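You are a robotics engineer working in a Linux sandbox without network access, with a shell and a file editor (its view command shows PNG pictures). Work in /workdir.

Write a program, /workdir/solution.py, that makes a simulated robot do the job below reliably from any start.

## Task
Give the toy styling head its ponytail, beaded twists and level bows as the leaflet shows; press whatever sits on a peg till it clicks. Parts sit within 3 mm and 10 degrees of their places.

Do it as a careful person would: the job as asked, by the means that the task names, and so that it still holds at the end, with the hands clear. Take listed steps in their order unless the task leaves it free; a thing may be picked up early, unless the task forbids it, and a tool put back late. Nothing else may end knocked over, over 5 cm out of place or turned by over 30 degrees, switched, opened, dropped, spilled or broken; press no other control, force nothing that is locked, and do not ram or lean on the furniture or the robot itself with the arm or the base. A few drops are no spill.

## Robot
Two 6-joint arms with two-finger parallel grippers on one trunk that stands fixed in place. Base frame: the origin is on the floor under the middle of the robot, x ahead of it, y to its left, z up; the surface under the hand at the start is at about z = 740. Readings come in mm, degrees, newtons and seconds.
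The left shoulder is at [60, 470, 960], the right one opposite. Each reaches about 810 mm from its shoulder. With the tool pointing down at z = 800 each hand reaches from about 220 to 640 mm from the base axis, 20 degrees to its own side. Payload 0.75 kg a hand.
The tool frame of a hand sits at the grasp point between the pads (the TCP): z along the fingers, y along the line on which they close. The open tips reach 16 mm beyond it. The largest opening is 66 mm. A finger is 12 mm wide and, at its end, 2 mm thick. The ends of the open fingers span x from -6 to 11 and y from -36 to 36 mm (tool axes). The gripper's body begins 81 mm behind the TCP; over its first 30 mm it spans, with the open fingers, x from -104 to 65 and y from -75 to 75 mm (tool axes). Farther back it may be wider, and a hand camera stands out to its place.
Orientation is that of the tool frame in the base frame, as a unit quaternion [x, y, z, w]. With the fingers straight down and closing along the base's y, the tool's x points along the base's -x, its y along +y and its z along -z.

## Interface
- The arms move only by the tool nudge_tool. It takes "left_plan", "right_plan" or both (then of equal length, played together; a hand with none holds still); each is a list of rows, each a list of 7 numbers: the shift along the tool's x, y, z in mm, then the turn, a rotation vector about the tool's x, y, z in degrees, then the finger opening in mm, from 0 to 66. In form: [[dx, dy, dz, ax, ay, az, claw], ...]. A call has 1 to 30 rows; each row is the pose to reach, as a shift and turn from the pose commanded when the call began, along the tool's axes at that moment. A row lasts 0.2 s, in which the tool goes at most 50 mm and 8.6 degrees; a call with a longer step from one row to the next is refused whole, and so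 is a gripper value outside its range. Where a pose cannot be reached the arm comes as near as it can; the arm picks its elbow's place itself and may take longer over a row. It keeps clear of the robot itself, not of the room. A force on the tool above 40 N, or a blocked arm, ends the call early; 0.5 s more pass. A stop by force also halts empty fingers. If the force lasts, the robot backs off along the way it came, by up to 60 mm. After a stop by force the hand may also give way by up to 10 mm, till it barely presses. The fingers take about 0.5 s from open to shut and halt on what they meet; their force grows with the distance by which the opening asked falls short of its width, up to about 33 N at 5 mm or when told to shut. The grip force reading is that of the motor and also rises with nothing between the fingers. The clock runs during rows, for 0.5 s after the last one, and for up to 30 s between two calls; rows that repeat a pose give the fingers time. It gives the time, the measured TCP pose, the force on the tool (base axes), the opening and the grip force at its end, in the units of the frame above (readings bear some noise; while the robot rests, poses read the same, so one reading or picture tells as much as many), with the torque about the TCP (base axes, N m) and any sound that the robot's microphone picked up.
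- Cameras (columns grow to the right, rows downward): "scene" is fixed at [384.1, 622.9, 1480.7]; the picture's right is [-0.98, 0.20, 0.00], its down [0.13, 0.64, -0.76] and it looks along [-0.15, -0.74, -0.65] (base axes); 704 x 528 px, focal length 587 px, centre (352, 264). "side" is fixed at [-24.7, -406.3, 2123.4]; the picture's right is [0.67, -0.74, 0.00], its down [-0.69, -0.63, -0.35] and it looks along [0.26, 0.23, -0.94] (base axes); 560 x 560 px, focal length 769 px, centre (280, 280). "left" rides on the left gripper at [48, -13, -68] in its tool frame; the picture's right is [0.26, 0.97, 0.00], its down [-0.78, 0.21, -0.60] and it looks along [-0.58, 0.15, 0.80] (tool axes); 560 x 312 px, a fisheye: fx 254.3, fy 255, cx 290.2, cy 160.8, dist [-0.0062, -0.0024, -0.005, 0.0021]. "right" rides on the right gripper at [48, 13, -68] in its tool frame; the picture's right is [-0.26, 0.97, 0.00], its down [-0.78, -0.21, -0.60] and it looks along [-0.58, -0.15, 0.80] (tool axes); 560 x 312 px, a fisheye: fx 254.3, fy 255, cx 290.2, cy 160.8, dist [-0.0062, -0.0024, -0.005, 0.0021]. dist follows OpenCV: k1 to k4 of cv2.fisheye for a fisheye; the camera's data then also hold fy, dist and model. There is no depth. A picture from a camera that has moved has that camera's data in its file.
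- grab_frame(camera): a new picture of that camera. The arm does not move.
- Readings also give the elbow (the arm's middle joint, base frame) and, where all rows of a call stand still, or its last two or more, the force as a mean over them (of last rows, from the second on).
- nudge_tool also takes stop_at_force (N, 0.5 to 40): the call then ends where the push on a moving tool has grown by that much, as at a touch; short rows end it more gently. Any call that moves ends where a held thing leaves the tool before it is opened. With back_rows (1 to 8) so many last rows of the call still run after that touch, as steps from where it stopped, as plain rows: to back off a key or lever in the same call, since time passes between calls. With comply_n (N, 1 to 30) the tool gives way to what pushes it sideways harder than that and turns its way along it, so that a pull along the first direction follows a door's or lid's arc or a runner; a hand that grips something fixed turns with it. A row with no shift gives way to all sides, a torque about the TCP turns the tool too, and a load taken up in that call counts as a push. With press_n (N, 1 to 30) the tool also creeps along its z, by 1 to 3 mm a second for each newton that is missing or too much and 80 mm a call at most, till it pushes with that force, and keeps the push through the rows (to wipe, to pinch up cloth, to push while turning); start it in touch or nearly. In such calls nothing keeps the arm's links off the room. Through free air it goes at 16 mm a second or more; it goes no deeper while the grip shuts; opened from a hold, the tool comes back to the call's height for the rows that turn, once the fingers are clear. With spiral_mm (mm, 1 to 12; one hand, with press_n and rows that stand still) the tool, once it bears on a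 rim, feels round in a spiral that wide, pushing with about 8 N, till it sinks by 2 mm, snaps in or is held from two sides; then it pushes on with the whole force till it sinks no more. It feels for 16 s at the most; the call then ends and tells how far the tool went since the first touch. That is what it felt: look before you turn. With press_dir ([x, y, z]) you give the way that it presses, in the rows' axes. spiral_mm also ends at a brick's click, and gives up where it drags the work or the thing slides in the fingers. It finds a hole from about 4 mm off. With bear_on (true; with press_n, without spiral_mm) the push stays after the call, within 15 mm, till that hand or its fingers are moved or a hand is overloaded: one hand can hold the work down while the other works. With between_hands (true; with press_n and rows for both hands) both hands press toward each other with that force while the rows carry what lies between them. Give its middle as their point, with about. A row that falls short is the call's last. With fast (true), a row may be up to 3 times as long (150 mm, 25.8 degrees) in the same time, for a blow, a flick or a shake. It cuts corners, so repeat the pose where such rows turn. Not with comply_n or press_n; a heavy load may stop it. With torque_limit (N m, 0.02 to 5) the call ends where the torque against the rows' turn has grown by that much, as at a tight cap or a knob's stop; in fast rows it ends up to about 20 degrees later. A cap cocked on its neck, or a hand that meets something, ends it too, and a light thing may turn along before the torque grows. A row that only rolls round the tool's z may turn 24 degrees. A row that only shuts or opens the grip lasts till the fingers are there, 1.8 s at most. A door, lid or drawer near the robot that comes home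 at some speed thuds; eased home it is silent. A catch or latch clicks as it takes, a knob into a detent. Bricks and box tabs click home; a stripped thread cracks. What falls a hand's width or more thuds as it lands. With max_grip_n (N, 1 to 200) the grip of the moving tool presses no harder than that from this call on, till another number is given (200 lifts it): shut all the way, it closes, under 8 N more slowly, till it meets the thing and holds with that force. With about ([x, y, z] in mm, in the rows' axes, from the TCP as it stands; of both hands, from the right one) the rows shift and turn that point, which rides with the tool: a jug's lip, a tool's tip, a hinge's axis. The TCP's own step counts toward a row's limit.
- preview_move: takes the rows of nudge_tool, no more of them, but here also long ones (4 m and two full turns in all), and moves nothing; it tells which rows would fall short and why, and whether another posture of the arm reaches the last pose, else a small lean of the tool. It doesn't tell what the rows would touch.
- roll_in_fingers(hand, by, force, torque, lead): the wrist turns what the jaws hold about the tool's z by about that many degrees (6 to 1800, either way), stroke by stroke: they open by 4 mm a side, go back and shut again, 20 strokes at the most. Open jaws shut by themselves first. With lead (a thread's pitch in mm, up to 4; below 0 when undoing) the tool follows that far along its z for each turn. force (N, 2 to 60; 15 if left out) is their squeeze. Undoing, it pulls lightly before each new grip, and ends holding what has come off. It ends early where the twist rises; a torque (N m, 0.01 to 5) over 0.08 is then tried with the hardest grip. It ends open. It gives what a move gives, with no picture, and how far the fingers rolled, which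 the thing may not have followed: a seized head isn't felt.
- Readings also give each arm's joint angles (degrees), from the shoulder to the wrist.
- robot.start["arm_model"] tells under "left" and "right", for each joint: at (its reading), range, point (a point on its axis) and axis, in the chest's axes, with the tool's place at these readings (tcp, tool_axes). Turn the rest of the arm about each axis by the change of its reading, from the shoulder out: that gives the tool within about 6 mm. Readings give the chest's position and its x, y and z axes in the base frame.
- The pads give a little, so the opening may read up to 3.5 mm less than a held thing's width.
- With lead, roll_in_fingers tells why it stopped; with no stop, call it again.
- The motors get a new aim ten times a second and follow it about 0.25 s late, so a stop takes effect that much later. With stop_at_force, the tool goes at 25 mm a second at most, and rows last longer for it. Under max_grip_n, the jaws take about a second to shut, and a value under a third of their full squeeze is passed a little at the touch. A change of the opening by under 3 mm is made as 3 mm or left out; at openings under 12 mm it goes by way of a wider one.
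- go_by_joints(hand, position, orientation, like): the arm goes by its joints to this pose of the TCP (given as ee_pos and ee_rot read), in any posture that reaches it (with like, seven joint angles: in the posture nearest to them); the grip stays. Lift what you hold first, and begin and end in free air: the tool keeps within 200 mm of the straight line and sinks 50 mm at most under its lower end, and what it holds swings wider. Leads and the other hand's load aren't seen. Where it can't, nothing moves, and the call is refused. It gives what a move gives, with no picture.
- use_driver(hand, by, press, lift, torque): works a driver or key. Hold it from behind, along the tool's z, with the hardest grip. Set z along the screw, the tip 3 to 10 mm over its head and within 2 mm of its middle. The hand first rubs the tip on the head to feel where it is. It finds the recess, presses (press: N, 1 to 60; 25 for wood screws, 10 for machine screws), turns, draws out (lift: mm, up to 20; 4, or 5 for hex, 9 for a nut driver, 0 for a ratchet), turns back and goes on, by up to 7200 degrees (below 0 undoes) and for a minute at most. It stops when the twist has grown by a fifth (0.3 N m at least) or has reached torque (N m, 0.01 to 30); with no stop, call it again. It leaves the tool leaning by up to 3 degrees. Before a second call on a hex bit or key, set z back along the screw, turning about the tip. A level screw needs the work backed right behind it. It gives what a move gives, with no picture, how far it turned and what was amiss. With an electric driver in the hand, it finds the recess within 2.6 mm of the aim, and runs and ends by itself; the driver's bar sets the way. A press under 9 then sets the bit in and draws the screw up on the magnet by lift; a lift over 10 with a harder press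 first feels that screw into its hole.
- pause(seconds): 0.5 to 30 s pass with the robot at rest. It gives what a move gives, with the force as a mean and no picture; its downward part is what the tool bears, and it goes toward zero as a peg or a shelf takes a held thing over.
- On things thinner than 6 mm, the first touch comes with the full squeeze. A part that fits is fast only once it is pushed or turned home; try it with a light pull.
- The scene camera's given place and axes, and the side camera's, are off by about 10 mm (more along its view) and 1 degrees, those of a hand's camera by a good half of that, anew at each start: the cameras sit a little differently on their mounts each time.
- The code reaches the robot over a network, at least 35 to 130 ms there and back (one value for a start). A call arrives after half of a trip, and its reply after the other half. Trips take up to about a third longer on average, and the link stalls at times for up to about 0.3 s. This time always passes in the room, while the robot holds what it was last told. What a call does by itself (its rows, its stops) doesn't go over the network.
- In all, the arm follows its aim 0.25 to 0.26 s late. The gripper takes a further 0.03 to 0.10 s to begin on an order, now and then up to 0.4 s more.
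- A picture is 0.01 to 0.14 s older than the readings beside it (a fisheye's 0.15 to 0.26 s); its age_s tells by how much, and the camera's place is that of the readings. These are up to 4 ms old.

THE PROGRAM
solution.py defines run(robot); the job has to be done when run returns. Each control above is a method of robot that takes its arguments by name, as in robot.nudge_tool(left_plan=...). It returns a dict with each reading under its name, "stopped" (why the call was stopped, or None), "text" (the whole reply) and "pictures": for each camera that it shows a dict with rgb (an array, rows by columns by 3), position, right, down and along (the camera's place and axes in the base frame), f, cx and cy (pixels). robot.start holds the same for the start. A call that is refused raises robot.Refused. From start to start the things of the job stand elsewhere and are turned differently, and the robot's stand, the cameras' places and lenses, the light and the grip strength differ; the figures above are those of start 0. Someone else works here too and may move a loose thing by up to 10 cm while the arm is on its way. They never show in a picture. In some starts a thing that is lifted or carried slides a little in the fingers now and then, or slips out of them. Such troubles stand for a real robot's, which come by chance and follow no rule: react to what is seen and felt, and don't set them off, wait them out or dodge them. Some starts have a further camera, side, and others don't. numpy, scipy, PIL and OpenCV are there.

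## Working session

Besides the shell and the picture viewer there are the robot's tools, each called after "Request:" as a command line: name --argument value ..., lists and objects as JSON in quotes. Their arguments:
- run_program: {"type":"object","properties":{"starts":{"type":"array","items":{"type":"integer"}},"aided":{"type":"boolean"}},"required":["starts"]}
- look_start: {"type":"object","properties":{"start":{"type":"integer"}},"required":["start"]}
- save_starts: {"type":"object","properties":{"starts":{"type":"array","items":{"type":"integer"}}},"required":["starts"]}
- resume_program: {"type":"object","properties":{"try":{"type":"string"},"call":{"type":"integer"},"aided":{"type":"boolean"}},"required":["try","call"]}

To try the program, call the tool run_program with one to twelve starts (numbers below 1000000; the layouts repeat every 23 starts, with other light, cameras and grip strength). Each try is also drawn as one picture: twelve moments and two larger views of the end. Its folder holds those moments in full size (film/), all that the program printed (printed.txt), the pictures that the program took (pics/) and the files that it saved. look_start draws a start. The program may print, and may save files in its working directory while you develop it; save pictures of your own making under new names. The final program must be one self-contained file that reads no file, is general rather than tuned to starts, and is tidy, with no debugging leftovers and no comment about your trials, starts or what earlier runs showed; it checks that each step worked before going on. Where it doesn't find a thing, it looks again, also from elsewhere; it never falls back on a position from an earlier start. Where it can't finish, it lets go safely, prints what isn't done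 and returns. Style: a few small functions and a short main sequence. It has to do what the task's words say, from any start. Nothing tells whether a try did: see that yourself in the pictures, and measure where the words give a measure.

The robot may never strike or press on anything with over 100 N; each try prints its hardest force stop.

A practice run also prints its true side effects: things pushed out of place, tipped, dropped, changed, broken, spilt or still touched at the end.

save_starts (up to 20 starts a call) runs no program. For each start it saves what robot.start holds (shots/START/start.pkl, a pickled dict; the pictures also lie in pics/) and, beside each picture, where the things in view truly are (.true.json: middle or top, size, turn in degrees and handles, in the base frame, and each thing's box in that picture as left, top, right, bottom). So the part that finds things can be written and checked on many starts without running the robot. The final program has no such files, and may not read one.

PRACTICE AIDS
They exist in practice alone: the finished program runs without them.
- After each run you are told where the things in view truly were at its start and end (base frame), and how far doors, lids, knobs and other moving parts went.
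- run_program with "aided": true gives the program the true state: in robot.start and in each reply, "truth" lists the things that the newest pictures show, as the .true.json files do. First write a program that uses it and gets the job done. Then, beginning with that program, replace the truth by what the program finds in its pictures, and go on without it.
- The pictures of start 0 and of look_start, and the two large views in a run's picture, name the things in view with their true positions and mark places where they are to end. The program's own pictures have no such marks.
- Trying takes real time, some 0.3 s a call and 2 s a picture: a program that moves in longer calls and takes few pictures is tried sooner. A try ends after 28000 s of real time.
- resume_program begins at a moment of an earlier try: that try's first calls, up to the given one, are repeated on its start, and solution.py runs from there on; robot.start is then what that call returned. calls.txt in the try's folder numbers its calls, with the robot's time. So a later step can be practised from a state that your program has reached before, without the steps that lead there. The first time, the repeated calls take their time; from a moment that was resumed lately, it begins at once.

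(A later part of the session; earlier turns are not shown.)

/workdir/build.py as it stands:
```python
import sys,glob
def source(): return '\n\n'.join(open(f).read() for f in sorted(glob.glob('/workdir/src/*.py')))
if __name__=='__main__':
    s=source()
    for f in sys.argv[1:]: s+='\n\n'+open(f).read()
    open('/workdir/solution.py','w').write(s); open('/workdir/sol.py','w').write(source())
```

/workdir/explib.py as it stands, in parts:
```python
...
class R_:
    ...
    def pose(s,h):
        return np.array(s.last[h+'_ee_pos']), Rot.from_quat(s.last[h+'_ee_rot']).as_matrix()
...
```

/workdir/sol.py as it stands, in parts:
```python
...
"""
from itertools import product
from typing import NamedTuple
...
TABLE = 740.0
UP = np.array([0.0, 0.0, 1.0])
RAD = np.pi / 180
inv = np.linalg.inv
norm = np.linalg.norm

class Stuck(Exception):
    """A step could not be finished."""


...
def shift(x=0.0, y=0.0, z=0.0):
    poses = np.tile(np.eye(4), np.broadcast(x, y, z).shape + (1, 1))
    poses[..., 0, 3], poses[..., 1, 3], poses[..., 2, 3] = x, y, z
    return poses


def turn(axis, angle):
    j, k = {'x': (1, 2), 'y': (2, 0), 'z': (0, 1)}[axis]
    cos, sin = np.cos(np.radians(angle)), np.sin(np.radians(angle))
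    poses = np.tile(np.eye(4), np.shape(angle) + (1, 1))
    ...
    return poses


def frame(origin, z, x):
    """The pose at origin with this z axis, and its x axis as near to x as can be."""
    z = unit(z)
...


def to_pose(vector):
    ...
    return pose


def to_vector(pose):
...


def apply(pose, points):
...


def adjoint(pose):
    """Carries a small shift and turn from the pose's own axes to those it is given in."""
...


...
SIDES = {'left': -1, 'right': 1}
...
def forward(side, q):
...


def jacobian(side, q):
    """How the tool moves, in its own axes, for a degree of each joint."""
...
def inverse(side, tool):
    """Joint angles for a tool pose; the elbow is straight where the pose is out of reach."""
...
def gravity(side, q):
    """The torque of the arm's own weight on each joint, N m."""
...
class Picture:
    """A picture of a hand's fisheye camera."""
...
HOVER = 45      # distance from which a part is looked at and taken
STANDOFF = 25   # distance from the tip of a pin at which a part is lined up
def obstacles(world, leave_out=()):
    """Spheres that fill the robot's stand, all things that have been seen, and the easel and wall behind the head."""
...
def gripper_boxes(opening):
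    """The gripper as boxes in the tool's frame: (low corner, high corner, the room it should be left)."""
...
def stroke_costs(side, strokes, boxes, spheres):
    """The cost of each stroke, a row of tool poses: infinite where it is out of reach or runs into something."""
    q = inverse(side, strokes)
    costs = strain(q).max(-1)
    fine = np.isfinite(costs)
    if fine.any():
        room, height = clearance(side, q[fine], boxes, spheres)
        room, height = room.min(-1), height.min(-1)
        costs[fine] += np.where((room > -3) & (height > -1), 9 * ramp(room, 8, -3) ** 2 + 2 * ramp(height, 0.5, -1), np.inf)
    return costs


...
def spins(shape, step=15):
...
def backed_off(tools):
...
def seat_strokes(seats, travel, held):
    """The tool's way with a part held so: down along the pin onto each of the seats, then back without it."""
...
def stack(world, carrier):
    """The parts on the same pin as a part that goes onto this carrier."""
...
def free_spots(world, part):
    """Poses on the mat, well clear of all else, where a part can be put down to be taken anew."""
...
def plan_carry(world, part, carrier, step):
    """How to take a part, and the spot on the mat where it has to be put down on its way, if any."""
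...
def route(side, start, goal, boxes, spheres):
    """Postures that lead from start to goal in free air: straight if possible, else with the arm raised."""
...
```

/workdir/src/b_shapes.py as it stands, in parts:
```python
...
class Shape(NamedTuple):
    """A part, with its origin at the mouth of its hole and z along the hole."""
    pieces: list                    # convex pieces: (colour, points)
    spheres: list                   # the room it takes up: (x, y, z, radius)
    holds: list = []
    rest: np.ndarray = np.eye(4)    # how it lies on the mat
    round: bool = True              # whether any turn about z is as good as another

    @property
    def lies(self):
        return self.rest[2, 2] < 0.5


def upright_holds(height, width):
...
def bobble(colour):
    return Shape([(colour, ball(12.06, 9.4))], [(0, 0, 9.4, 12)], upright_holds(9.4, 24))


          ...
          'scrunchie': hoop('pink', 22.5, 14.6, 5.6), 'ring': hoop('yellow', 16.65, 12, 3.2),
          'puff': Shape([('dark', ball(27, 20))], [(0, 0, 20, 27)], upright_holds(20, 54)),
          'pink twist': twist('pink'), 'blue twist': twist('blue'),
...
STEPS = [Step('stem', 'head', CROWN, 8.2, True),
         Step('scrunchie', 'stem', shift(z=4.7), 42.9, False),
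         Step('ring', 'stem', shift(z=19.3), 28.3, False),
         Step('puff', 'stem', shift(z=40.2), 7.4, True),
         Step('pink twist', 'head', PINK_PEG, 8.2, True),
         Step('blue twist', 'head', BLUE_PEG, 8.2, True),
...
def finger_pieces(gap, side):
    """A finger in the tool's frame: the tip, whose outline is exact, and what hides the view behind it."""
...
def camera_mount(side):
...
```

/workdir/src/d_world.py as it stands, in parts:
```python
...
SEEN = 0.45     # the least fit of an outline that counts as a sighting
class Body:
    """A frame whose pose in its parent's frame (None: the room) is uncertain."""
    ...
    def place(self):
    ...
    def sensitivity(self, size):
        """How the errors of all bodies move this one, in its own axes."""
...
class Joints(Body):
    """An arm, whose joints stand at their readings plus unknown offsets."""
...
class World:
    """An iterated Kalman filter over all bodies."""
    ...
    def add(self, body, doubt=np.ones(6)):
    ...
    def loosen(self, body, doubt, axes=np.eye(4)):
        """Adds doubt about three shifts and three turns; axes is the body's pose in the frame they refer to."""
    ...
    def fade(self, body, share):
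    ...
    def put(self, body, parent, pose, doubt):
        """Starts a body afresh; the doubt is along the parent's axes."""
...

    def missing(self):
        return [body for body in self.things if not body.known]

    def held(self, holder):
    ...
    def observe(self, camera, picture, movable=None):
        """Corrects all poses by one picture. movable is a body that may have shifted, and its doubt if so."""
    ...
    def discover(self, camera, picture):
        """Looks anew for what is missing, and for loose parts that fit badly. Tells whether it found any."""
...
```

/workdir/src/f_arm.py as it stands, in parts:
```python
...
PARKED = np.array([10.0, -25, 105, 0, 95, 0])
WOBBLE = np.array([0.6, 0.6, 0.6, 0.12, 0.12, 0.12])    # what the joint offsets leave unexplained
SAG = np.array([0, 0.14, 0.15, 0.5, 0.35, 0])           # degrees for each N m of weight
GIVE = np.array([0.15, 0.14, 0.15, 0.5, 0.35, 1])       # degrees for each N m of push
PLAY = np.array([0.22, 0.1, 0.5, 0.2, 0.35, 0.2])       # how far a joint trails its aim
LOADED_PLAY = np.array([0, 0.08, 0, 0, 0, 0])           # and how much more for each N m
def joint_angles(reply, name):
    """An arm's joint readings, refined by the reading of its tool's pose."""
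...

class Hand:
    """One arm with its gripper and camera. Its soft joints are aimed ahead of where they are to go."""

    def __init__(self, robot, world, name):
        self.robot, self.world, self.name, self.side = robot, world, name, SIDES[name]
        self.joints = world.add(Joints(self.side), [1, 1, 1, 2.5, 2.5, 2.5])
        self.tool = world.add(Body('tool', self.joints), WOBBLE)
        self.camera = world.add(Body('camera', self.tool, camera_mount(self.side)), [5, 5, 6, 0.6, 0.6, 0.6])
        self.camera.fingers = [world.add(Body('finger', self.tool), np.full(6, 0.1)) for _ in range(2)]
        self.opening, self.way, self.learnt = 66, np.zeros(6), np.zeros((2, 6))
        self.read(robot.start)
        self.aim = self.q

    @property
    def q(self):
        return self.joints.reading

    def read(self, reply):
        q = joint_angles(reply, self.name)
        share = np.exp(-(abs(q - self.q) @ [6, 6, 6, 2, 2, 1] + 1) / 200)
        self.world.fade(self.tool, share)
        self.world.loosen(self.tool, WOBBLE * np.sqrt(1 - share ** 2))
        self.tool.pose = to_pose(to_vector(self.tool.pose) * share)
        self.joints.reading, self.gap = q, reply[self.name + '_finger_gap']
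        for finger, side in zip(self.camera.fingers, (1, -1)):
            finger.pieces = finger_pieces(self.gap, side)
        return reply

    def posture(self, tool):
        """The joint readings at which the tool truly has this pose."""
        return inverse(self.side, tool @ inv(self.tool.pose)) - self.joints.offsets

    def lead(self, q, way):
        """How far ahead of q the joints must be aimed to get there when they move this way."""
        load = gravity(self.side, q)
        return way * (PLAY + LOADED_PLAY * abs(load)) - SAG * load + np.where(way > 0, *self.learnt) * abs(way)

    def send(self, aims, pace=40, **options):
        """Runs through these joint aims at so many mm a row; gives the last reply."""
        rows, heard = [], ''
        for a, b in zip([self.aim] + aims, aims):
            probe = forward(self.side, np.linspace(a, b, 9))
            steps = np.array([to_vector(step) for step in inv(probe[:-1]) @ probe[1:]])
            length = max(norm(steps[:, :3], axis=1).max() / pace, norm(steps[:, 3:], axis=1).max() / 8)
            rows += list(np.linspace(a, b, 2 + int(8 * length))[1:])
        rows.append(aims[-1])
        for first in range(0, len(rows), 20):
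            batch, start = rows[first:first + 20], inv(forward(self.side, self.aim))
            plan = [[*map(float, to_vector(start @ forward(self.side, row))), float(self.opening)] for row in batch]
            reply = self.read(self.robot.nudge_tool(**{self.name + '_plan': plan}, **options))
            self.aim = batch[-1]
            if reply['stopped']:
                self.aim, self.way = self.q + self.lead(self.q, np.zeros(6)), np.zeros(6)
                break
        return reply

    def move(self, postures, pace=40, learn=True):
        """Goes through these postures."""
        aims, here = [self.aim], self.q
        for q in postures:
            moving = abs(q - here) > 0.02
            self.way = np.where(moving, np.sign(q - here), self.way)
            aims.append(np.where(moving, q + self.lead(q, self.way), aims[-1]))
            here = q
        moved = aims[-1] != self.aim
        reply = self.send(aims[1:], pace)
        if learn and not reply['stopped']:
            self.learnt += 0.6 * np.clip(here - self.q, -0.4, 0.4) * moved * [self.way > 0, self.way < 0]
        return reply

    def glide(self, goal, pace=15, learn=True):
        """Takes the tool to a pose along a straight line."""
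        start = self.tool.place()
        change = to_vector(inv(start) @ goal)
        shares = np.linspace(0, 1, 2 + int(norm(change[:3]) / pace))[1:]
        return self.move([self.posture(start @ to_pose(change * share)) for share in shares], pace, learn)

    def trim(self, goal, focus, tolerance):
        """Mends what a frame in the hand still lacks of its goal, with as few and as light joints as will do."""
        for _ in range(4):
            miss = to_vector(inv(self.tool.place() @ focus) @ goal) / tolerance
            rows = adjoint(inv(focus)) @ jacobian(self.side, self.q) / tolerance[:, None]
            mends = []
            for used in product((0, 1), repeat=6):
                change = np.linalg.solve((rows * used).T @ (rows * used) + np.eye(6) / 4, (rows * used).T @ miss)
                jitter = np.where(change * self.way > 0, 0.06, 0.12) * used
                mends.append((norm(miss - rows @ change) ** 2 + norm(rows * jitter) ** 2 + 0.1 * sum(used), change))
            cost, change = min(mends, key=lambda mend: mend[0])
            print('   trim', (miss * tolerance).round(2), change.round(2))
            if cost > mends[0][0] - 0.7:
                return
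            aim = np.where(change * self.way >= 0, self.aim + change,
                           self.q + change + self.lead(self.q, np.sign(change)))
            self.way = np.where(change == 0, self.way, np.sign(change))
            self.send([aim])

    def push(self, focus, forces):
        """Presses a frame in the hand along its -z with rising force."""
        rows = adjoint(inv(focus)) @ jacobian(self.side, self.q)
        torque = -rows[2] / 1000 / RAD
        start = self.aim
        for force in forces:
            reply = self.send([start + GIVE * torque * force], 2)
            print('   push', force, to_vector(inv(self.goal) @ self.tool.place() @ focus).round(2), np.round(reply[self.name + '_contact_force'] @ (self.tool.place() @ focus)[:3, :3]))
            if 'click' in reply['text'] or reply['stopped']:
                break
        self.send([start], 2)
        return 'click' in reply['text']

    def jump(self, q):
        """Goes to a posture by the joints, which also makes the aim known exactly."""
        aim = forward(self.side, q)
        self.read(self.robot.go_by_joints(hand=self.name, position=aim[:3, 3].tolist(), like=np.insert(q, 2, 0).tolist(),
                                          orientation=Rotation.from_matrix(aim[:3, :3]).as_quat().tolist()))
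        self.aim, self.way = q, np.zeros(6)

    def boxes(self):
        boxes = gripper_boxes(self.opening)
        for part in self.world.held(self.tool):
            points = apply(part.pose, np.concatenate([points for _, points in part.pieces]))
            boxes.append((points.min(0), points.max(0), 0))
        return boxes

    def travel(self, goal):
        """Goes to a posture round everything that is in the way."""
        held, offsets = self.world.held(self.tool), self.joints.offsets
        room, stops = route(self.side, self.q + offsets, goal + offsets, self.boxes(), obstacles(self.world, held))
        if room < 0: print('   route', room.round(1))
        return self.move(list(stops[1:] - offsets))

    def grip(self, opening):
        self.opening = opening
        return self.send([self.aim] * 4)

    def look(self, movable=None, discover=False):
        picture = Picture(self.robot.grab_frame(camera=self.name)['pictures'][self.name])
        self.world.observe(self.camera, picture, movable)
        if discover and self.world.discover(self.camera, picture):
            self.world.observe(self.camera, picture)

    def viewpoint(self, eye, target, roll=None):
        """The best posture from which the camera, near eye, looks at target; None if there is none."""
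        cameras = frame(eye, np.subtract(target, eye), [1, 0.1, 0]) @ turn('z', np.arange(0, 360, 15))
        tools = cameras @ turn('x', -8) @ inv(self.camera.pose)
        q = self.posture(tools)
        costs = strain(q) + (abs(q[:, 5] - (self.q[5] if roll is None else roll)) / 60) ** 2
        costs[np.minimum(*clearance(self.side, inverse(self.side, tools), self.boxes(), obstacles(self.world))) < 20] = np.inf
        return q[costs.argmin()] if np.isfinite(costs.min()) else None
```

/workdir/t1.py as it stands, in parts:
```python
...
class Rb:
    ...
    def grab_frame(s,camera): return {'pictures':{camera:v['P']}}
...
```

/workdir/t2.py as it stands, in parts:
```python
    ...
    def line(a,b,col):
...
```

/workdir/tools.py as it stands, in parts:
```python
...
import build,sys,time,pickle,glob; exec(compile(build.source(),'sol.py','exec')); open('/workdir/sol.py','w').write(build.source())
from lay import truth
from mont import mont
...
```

View /workdir/v/a.png

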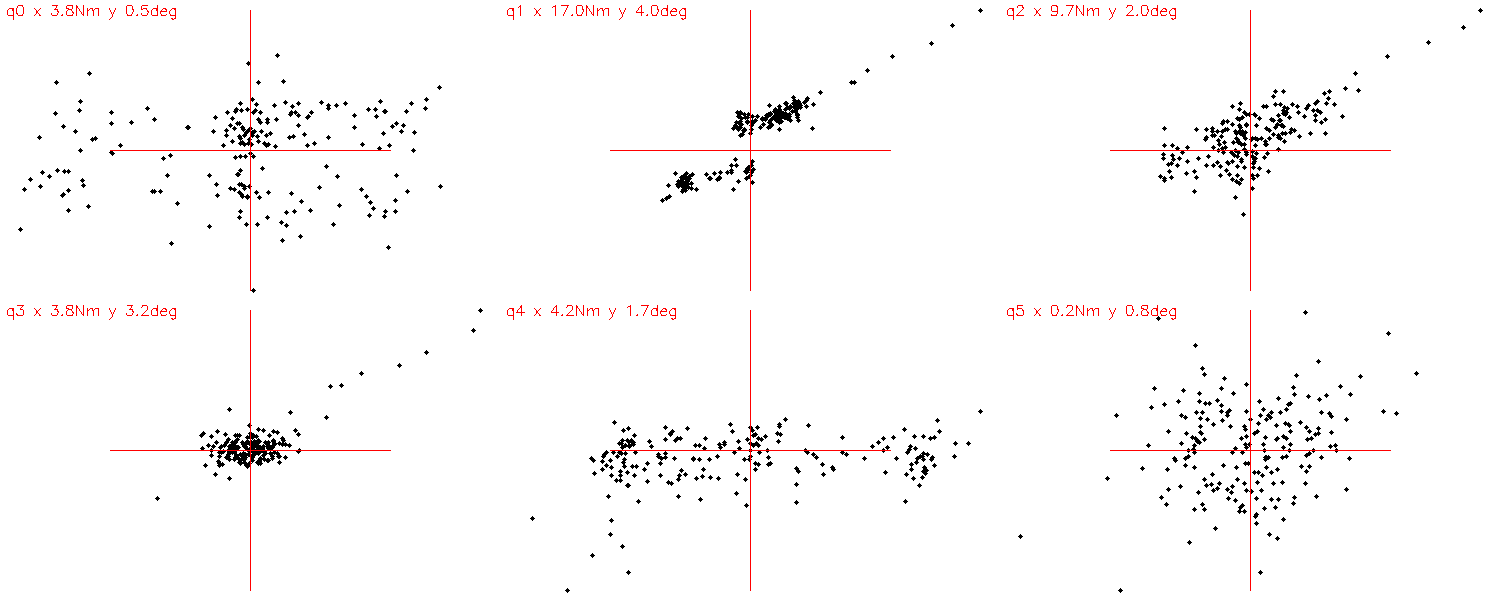

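```bash
cd /workdir && python3 - <<'E'
s=open('src/a_geom.py').read()
s=s.replace('''class Stuck(Exception):
    """A step could not be finished."""
''','''class Setback(Exception):
    """Something went wrong that another try may mend."""


class Stuck(Exception):
    """A step cannot be finished."""
''')
open('src/a_geom.py','w').write(s)
s=open('src/b_shapes.py').read()
s=s.replace('''    round: bool = True              # whether any turn about z is as good as another
''','''    round: bool = True              # whether any turn about z is as good as another
    ball: bool = False              # whether the fingers fail to set it square as they close
''')
s=s.replace("upright_holds(9.4, 24))","upright_holds(9.4, 24), ball=True)").replace("upright_holds(20, 54))","upright_holds(20, 54), ball=True)")
open('src/b_shapes.py','w').write(s)
s=open('src/f_arm.py').read()
a=s.index("class Hand:")
s=s[:a].replace("[0.15, 0.14, 0.15, 0.5, 0.35, 1])       #","[0.22, 0.22, 0.21, 0.72, 0.7, 0.7])     #")+'''class Hand:
    """One arm with its gripper and camera. Its soft joints are aimed ahead of where they are to go."""

    def __init__(self, robot, world, name):
        self.robot, self.world, self.name, self.side = robot, world, name, SIDES[name]
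        self.joints = world.add(Joints(self.side), [1, 1, 1, 2.5, 2.5, 2.5])
        self.tool = world.add(Body('tool', self.joints), WOBBLE)
        self.camera = world.add(Body('camera', self.tool, camera_mount(self.side)), [5, 5, 6, 0.6, 0.6, 0.6])
        self.camera.fingers = [world.add(Body('finger', self.tool), np.full(6, 0.1)) for _ in range(2)]
        self.opening, self.way, self.learnt = 66, np.zeros(6), np.zeros((2, 6))
        self.clicked = False
        self.read(robot.start)
        self.aim, self.aim_sure = self.q, False

    @property
    def q(self):
        return self.joints.reading

    @property
    def load(self):
        return next(iter(self.world.held(self.tool)), None)

    def read(self, reply):
        q = joint_angles(reply, self.name)
        share = np.exp(-(abs(q - self.q) @ [6, 6, 6, 2, 2, 1] + 1) / 200)
        self.world.fade(self.tool, share)
        self.world.loosen(self.tool, WOBBLE * np.sqrt(1 - share ** 2))
        self.tool.pose = to_pose(to_vector(self.tool.pose) * share)
        self.joints.reading, self.gap = q, reply[self.name + '_finger_gap']
        for finger, side in zip(self.camera.fingers, (1, -1)):
            finger.pieces = finger_pieces(self.gap, side)
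        self.clicked |= any(sound in reply.get('text', '') for sound in ('snap', 'click'))
        self.force = np.array(reply[self.name + '_contact_force'])

    def nudge(self, rows, **options):
        """Sends rows; tells whether they all ran. A call that stops leaves the aim where the arm stands."""
        plan = [[*map(float, row), float(self.opening)] for row in rows]
        reply = self.robot.nudge_tool(**{self.name + '_plan': plan}, **options)
        self.read(reply)
        ran = not (reply['stopped'] or options)
        if not ran:
            self.aim, self.aim_sure, self.way = self.q, False, np.zeros(6)
        if self.load and self.gap < 3:
            self.world.lose(self.load)
            raise Setback('the part slipped out of the fingers')
        return ran

    def send(self, aims, pace=40):
        """Runs through these joint aims at so many mm a row; tells whether it got to the end."""
        rows = []
        for a, b in zip([self.aim] + aims, aims):
            probe = forward(self.side, np.linspace(a, b, 9))
            steps = np.array([to_vector(step) for step in inv(probe[:-1]) @ probe[1:]])
            length = max(norm(steps[:, :3], axis=1).max() / pace, norm(steps[:, 3:], axis=1).max() / 8)
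            rows += list(np.linspace(a, b, 2 + int(8 * length))[1:])
        rows.append(aims[-1])
        for first in range(0, len(rows), 24):
            batch, start = rows[first:first + 24], inv(forward(self.side, self.aim))
            self.aim = batch[-1]
            if not self.nudge([to_vector(start @ forward(self.side, row)) for row in batch]):
                return False
        return True

    def posture(self, tool):
        """The joint readings at which the tool truly has this pose."""
        return inverse(self.side, tool @ inv(self.tool.pose)) - self.joints.offsets

    def lead(self, q, way):
        """How far ahead of q the joints must be aimed to get there when they move this way."""
        load = gravity(self.side, q)
        return way * (PLAY + LOADED_PLAY * abs(load)) - SAG * load + np.where(way > 0, *self.learnt) * abs(way)

    def move(self, postures, pace=40, learn=True):
        """Goes through these postures, and in free air learns how far the joints trail."""
        aims, here = [], self.q
        for q in postures:
            self.way = np.where(abs(q - here) > 0.02, np.sign(q - here), self.way)
            aims.append(q + self.lead(q, self.way))
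            here = q
        arrived = self.send(aims, pace)
        if learn and arrived and self.aim_sure:
            self.learnt += 0.4 * np.clip(here - self.q, -0.4, 0.4) * [self.way > 0, self.way < 0]
        return arrived

    def glide(self, goal, pace=15, learn=True):
        """Takes the tool to a pose along a straight line."""
        start = self.tool.place()
        change = to_vector(inv(start) @ goal)
        shares = np.linspace(0, 1, 2 + int(norm(change[:3]) / pace))[1:]
        return self.move([self.posture(start @ to_pose(change * share)) for share in shares], pace, learn)

    def settle(self, goal, tolerance):
        for _ in range(3):
            self.glide(goal)
            if norm((inv(goal) @ self.tool.place())[:3, 3] / tolerance) < 1:
                break

    def back_off(self):
        self.glide(self.tool.place() @ shift(z=-HOVER), learn=False)

    def jump(self, q):
        """Goes to a posture by the joints, which also makes the aim known exactly."""
        aim = forward(self.side, q)
        self.read(self.robot.go_by_joints(hand=self.name, position=aim[:3, 3].tolist(), like=np.insert(q, 2, 0).tolist(),
                                          orientation=Rotation.from_matrix(aim[:3, :3]).as_quat().tolist()))
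        self.aim, self.aim_sure = q, True

    def boxes(self):
        boxes = gripper_boxes(self.opening or self.gap)
        if self.load:
            points = apply(self.load.pose, np.concatenate([points for _, points in self.load.pieces]))
            boxes.append((points.min(0), points.max(0), 0))
        return boxes

    def travel(self, goal):
        """Goes to a posture round everything that is in the way."""
        for _ in range(2):
            if not self.aim_sure:
                self.jump(self.aim)
            offsets = self.joints.offsets
            room, stops = route(self.side, self.q + offsets, goal + offsets, self.boxes(), obstacles(self.world, [self.load]))
            if room < 0: print('   route', room.round(1))  # DEV
            if self.move(list(stops[1:] - offsets)):
                return
        raise Setback('the arm was stopped on its way')

    def grip(self, opening):
        self.opening = opening
        self.nudge(np.zeros((4, 6)))

    def press(self, force):
        """Pushes the held part along its axis for a moment."""
        rows = adjoint(inv(self.load.pose)) @ jacobian(self.side, self.q)
        slack = self.q + self.lead(self.q, np.zeros(6))
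        torque = -force * rows[2] / 1000 / RAD
        pressing = slack + GIVE * torque + 0.7 * (self.lead(self.q, np.clip(2 * torque, -1, 1)) + self.q - slack)
        self.send([pressing] * 3, 4)

    def relax(self):
        self.way = np.zeros(6)
        self.send([self.q + self.lead(self.q, self.way)], 8)

    def feel_round(self):
        """Rubs the held part on the tip of the pin till its hole finds it."""
        self.nudge(np.zeros((5, 6)), press_n=9, spiral_mm=4, press_dir=(-self.load.pose[:3, 2]).tolist())

    def look(self, movable=None, discover=False):
        picture = Picture(self.robot.grab_frame(camera=self.name)['pictures'][self.name])
        self.world.observe(self.camera, picture, movable)
        if discover and self.world.discover(self.camera, picture):
            self.world.observe(self.camera, picture)

'''+s[s.index("    def viewpoint"):]
open('src/f_arm.py','w').write(s)
s=open('src/d_world.py').read()
s=s.replace('''    def missing(self):''','''    def lose(self, part):
        part.parent, part.known = None, False

    def missing(self):''')
open('src/d_world.py','w').write(s)
s=open('build.py').read()
s=s.replace("    s=source()\n","    s=source()\n    if len(sys.argv)==1: s=''.join(l for l in s.splitlines(True) if '# DEV' not in l)\n")
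open('build.py','w').write(s)
E
cat > src/g_task.py <<'E'
# ---------------------------------------------------------------- finding things

# Where a hand's camera stands (x, y toward its own side, height), where it looks, and the roll of the wrist.
OVERVIEWS = [((330, 90, 400), (380, 20), 40), ((400, 140, 390), (500, 60), -60), ((420, 330, 340), (470, 260), -30),
             ((300, 300, 330), (320, 240), 60), ((300, 120, 370), (290, 40), 130)]
MOVED = [25, 25, 0, 0, 0, 15]       # the doubt about a part that may have been moved on the mat
SLID = [3, 0.3, 3, 1, 8, 1]         # and about one that may have slid in the fingers


def use(hands, name):
    """Gets the other hand out of the way of this one."""
    for hand in hands.values():
        if hand.name != name and abs(hand.q - PARKED).max() > 5:
            hand.travel(PARKED)
    return hands[name]


def views(world):
    """Viewpoints as (hand, eye, target, roll): first of the whole mat, then from all round the head."""
    for (name, side), (eye, target, roll) in product(SIDES.items(), OVERVIEWS):
        mirror = np.array([1, -side, 1])
        yield name, eye * mirror + TABLE * UP, np.r_[target, TABLE] * mirror, roll
    for (name, side), angle in product(SIDES.items(), (-70, -110, -150)) if world.head.known else []:
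        around = world.head.pose @ turn('z', side * angle)
        yield name, (around @ [190, 0, 250, 1])[:3], (around @ turn('z', -side * angle / 6) @ [100, 0, 0, 1])[:3], None


def search(world, hands, wanted):
    """Looks from one viewpoint after another till these things are all found."""
    for name, *view in views(world):
        if all(thing.known for thing in wanted):
            return
        q = hands[name].viewpoint(*view)
        if q is not None:
            use(hands, name).travel(q)
            hands[name].look(discover=True)


# ---------------------------------------------------------------- handling a part

def pick(hand, part, take):
    """Takes a part from the mat and lifts it."""
    planned = part.pose
    hand.opening = take.hold.opening
    hand.travel(hand.posture(planned @ take.tool @ shift(z=-HOVER)))
    for back in (HOVER / 2, 0):
        hand.look(movable=(part, MOVED), discover=True)
        print('   approach', part.fit and round(part.fit, 2), round(part.in_view, 2), to_vector(inv(planned) @ part.pose).round(1))  # DEV
        if not part.known or (part.fit is not None and part.fit < SEEN):
            hand.world.lose(part)
        if not part.known or norm((part.pose @ take.tool - planned @ take.tool)[:3, 3]) > 15:
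            raise Setback('the part is no longer where it was')
        hand.settle(part.pose @ take.tool @ shift(z=-back), 1.2 + back / 5)
    hand.look()
    print('   at', to_vector(inv(part.pose @ take.tool) @ hand.tool.place()).round(1), rel(hand.world, hand.tool, part))  # DEV
    hand.grip(0)
    print('   gap', hand.gap, take.hold.width)  # DEV
    if hand.gap < 3 or (take.hold.firm and not -4.5 < hand.gap - take.hold.width < 2):
        hand.grip(take.hold.opening)
        hand.back_off()
        raise Setback('the fingers did not close on the part as meant')
    hand.world.put(part, hand.tool, squared(inv(hand.tool.place()) @ part.pose, part.shape, take), [1, 0.4, 1, 1, 2, 1])
    before = part.pose  # DEV
    hand.back_off()
    hand.look(movable=(part, SLID))
    print('   held', part.fit and round(part.fit, 2), to_vector(part.pose @ inv(before)).round(1), rel(hand.world, hand.tool, part))  # DEV


def squared(pose, shape, take):
    """The pose in the tool's frame that a part takes on when the fingers close on it."""
    hold = pose @ take.spin @ take.hold.place
    between = frame(hold[:3, 3] * [1, 0, 1], hold[:3, 2] * [1, 0, 1], hold[:3, 0])
    return shift(y=-hold[1, 3]) @ pose if shape.ball else between @ inv(hold) @ pose


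def best_spin(hand, hold, strokes, leave_out):
    """Which of these strokes, one for each spin of the held part, suits the arm best."""
    costs = stroke_costs(hand.side, strokes, gripper_boxes(hold.opening), obstacles(hand.world, [hand.load] + leave_out))
    print('   spin cost', costs.min().round(1))  # DEV
    if not np.isfinite(costs.min()):
        raise Setback('the part cannot be brought there as it is held')
    return costs.argmin()


def let_go(hand, hold, carrier, pose, doubt):
    part = hand.load
    hand.world.put(part, carrier, pose, doubt)
    hand.grip(hold.opening)
    hand.back_off()
    hand.look(movable=None if carrier else (part, MOVED), discover=True)
    print('   left', part.fit and round(part.fit, 2), round(part.in_view, 2), to_vector(inv(pose) @ part.pose).round(1))  # DEV


def put_down(hand, hold, spot):
    """Sets the held part down on the mat."""
    part = hand.load
    spots = spot @ spins(part.shape, 6)
    spot = spots[best_spin(hand, hold, backed_off(spots @ inv(part.pose)), [])]
    hand.travel(hand.posture(spot @ inv(part.pose) @ shift(z=-HOVER)))
    hand.look(movable=(part, SLID))
    hand.glide(spot @ inv(part.pose) @ shift(z=-6))
    hand.glide(shift(z=-0.5) @ spot @ inv(part.pose), learn=False)
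    let_go(hand, hold, None, spot, [3, 3, 0.2, 0.2, 0.2, 0.1 if part.shape.round and not part.shape.lies else 10])


class Fitting:
    """Brings the part in a hand onto its pin."""

    def __init__(self, hand, hold, carrier, step):
        self.hand, self.hold, self.part, self.carrier, self.step = hand, hold, hand.load, carrier, step
        seats = step.seat @ spins(self.part.shape)
        strokes = seat_strokes(carrier.place() @ seats, step.travel, self.part.pose)
        self.seat = seats[best_spin(hand, hold, strokes, stack(hand.world, carrier))]

    def tool_at(self, height):
        return self.carrier.place() @ self.seat @ shift(z=height) @ inv(self.part.pose)

    def height(self):
        return (inv(self.carrier.place() @ self.seat) @ self.part.place())[2, 3]

    def show(self, text):  # DEV
        T = self.carrier.place() @ self.seat  # DEV
        print('  ', text, to_vector(inv(T) @ self.part.place()).round(1), rel(self.hand.world, self.carrier, self.part, self.seat)[:3], 'F', (self.hand.force @ T[:3, :3]).round(), 'fit', self.part.fit and round(self.part.fit, 2), self.carrier.fit and round(self.carrier.fit, 2))  # DEV

    def line_up(self, from_the_sides):
        """Looks at the pin and the part, and holds the part just over the pin's tip."""
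        hand, tip = self.hand, self.step.travel
        for side in (40, -40) if from_the_sides else []:
            view = self.tool_at(tip) @ shift(0, side, -60)
            if stroke_costs(hand.side, view[None, None], hand.boxes(), obstacles(hand.world, [self.part]))[0] < 8:
                hand.travel(hand.posture(view))
                hand.look(movable=(self.part, SLID))
        hand.travel(hand.posture(self.tool_at(tip + STANDOFF)))
        for height in (tip + 10, tip + 3):
            hand.look(movable=(self.part, SLID))
            hand.settle(self.tool_at(height), [1.2, 1.2, 1.5] if height < tip + 5 else 5)
        self.show('lined')  # DEV

    def lower(self):
        """Lowers the part along the pin, feeling for the way where it catches. Tells whether it got down."""
        hand = self.hand
        while self.height() > 3.5:
            start = self.height()
            goal = max(start - 11, 0)
            hand.glide(self.tool_at(goal), 4, learn=False)
            self.show('lower')  # DEV
            for remedy in (lambda: hand.press(7), hand.feel_round, hand.feel_round):
                if self.height() > goal + 3.5:
                    remedy()
                    self.show('remedy')  # DEV
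            if self.height() > goal + 3.5:
                return False
        return True

    def press_home(self):
        for force in (10, 17, 24, 30) if self.step.clicks else [3]:
            if not self.hand.clicked and self.height() > -5:
                self.hand.press(force)
                self.show(f'press {force}')  # DEV
        self.hand.relax()
        return self.hand.clicked or not self.step.clicks

    def run(self):
        for attempt in range(4):
            self.line_up(self.part.shape.lies or attempt > 0)
            self.hand.clicked = False
            if self.lower() and self.press_home():
                doubt = [0.2, 0.2, 0.3, 1, 1, 0.5] if self.step.clicks else [0.8, 0.8, 0.5, 2, 2, 0.1]
                return let_go(self.hand, self.hold, self.carrier, self.seat, doubt)
            self.hand.glide(self.tool_at(self.step.travel + STANDOFF), 5, learn=False)
        raise Setback('the part does not go onto its pin')


# ---------------------------------------------------------------- the job

def choose(world, hands, carrier, step):
    """Which part to take for a step, how, and where to put it down on the way."""
    loose = [part for part in world.parts if part.name == step.part and part.parent is None]
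    for _ in range(2):
        if not any(part.known for part in loose):
            search(world, hands, loose[:1])
    plans = [(part, *plan_carry(world, part, carrier, step)) for part in loose if part.known]
    if not plans:
        raise Stuck('it is nowhere to be seen')
    part, take, spot = min(plans, key=lambda plan: plan[1].cost)
    if not np.isfinite(take.cost):
        raise Stuck('it is out of reach')
    return part, take, spot


def set_aside(hand, hold):
    """Puts down what a hand still holds."""
    for spot in free_spots(hand.world, hand.load) if hand.load else []:
        with suppress(Setback):
            return hand.load and put_down(hand, hold, spot)


def do_step(world, hands, step):
    carrier = next(thing for thing in world.things if thing.name == step.onto)
    for _ in range(8):
        part, take, spot = choose(world, hands, carrier, step)
        print(step.part, take.hand, round(take.cost, 1), 'tilt', round(np.degrees(np.arccos(-take.tool[2, 2])) * np.sign((inv(take.spin) @ take.tool)[2, 0])), 'relay' if spot is not None else '', 'call', hands['left'].robot.n)  # DEV
        hand = use(hands, take.hand)
        try:
            pick(hand, part, take)
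            if spot is None:
                return Fitting(hand, take.hold, carrier, step).run()
            put_down(hand, take.hold, spot)
        except Setback as setback:
            print(f'{step.part}: {setback}')
            set_aside(hand, take.hold)
    raise Stuck('it kept going wrong')


def run(robot):
    world = World()
    hands = {name: Hand(robot, world, name) for name in SIDES}
    steps = list(STEPS)
    try:
        for hand in hands.values():
            hand.jump(PARKED)
        search(world, hands, world.things)
        if not world.head.known:
            raise Stuck('the head is nowhere to be seen')
        while steps:
            do_step(world, hands, steps[0])
            del steps[0]
    except (Stuck, Setback, robot.Refused) as trouble:
        print(f'Not done: {", ".join(step.part for step in steps)}. The {steps[0].part}: {trouble}.')
    with suppress(Setback, robot.Refused):
        use(hands, None)
    return world  # DEV
E
sed -i 's/^from itertools import product/from contextlib import suppress\nfrom itertools import product/' src/a_geom.py
cat >> dev.py <<'E'
def rel(world,a,b,seat=np.eye(4)):
    n=len(world.covariance); T=inv(a.place())@b.place(); R=b.sensitivity(n)-adjoint(inv(T))@a.sensitivity(n)
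    return np.sqrt(np.diag(R@world.covariance@R.T)).round(1)
E
python3 - <<'E'
s=open('/workdir/tools.py').read()
s=s.replace("from lay import truth","_d=open('/workdir/dev.py').read(); exec(_d[_d.index('def rel('):])\nfrom lay import truth")
open('/workdir/tools.py','w').write(s)
E
python3 build.py dev.py
```

```text
(no output)
```

Request:
run_program --starts '[21]'

```text
start 21: the program ran to its end; ended at 495 s after 313 calls; force stops 3, the hardest at 49 N; side effects: sty twist blue is still touched; picture: runs/012_start21/film.png
truly, at the start (base frame, mm): pink toy scrunchie middle [368.0, -184.0, 747.0], turned 6.0 degrees; yellow ponytail ring middle [422.0, 256.0, 746.0], turned -23.0 degrees; white hair bead middle [542.0, 5.0, 748.0], turned 154.0 degrees; purple hair bead middle [259.0, 94.0, 748.0], turned 75.0 degrees; white hair bead middle [549.0, 275.0, 748.0], turned 62.0 degrees; purple hair bead middle [464.0, -100.0, 748.0], turned -60.0 degrees; ponytail stem middle [309.0, -35.0, 751.0], turned 1.0 degrees; curly hair puff middle [424.0, 172.0, 763.0], turned -14.0 degrees; pink banded hair twist middle [438.0, 340.0, 750.0], turned 85.0 degrees; pink ball bobble middle [316.0, 22.0, 751.0], turned 113.0 degrees; blue banded hair twist middle [461.0, -61.0, 750.0], turned -101.0 degrees; blue ball bobble middle [316.0, 168.0, 751.0], turned 61.0 degrees; green toy bow middle [518.0, 141.0, 748.0], turned 158.0 degrees; green toy bow middle [355.0, -61.0, 748.0], turned -104.0 degrees
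truly, at the end (base frame, mm): pink toy scrunchie middle [429.0, 49.0, 916.0], turned -115.0 degrees; yellow ponytail ring middle [429.0, 50.0, 930.0], turned -149.0 degrees; white hair bead middle [542.0, 5.0, 748.0], turned 154.0 degrees; purple hair bead middle [259.0, 94.0, 748.0], turned 75.0 degrees; white hair bead middle [549.0, 275.0, 748.0], turned 62.0 degrees; purple hair bead middle [464.0, -100.0, 748.0], turned -60.0 degrees; ponytail stem middle [428.0, 49.0, 928.0], turned -161.0 degrees; curly hair puff middle [428.0, 49.0, 968.0], turned 45.0 degrees; pink banded hair twist middle [440.0, 115.0, 903.0], turned 38.0 degrees; pink ball bobble middle [316.0, 22.0, 751.0], turned 113.0 degrees; blue banded hair twist middle [394.0, 9.0, 924.0], turned -140.0 degrees; blue ball bobble middle [316.0, 168.0, 751.0], turned 61.0 degrees; green toy bow middle [518.0, 141.0, 748.0], turned 158.0 degrees; green toy bow middle [355.0, -61.0, 748.0], turned -104.0 degrees; leaflet middle [679.0, -69.0, 873.0], turned -89.0 degrees; floral chest drawer middle [398.0, 647.0, 780.0], turned -87.0 degrees
pproached as far as the arm can: row 1 (row 1: the arm would meet the robot's body; short by 14.0 mm and 1.0 degrees) the right wrist leant on something, up to 5 N
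   lined [-90.5  57.  -32.    0.5   2.4   2.6] [0.5 0.2 0.2] F [2. 2. 3.] fit 1.0 0.86
# 310 nudge None right hand out of reach, approached as far as the arm can: row 1 (row 1: the arm would meet the robot's body; short by 8.0 mm and 0.0 degrees) the right wrist leant on something, up to 5 N
# 311 nudge None the right wrist leant on something, up to 10 N
# 312 nudge  the arm was blocked (hand on something outside)
blue twist: the part does not go onto its pin
   spin cost inf
   spin cost inf
   spin cost inf
   spin cost inf
   spin cost inf
   spin cost inf
   spin cost inf
   spin cost inf
   spin cost inf
   spin cost inf
   spin cost inf
   spin cost inf
   spin cost inf
   spin cost inf
   spin cost inf
   spin cost inf
   spin cost inf
   spin cost inf
   spin cost inf
   spin cost inf
   spin cost inf
   spin cost inf
   spin cost inf
   spin cost inf
   spin cost inf
   spin cost inf
   spin cost inf
   spin cost inf
   spin cost inf
   spin cost inf
   spin cost inf
   spin cost inf
   spin cost inf
   spin cost inf
   spin cost inf
   spin cost inf
   spin cost inf
   spin cost inf
   spin cost inf
   spin cost inf
   spin cost inf
   spin cost inf
   spin cost inf
   spin cost inf
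   spin cost inf
   spin cost inf
   spin cost inf
   spin cost inf
   spin cost inf
   spin cost inf
   spin cost inf
   spin cost inf
   spin cost inf
   spin cost inf
   spin cost inf
   spin cost inf
   spin cost inf
   spin cost inf
   spin cost inf
   spin cost inf
   spin cost inf
   spin cost inf
   spin cost inf
   spin cost inf
   spin cost inf
   spin cost inf
   spin cost inf
   spin cost inf
   spin cost inf
   spin cost inf
   spin cost inf
   spin cost inf
   spin cost inf
   spin cost inf
   spin cost inf
   spin cost inf
   spin cost inf
   spin cost inf
   spin cost inf
   spin cost inf
   spin cost inf
   spin cost inf
   spin cost inf
   spin cost inf
   spin cost inf
   spin cost inf
   spin cost inf
   spin cost inf
   spin cost inf
   spin cost inf
   spin cost inf
   spin cost inf
   spin cost inf
   spin cost inf
   spin cost inf
   spin cost inf
Not done: blue twist, white bead, white bead, purple bead, purple bead, pink bobble, blue bobble, bow, bow. The blue twist: it is nowhere to be seen.
# 313 REFUSED go_by_joints it found no way there; nothing moved
calls 313 real 549 cpu 19
```

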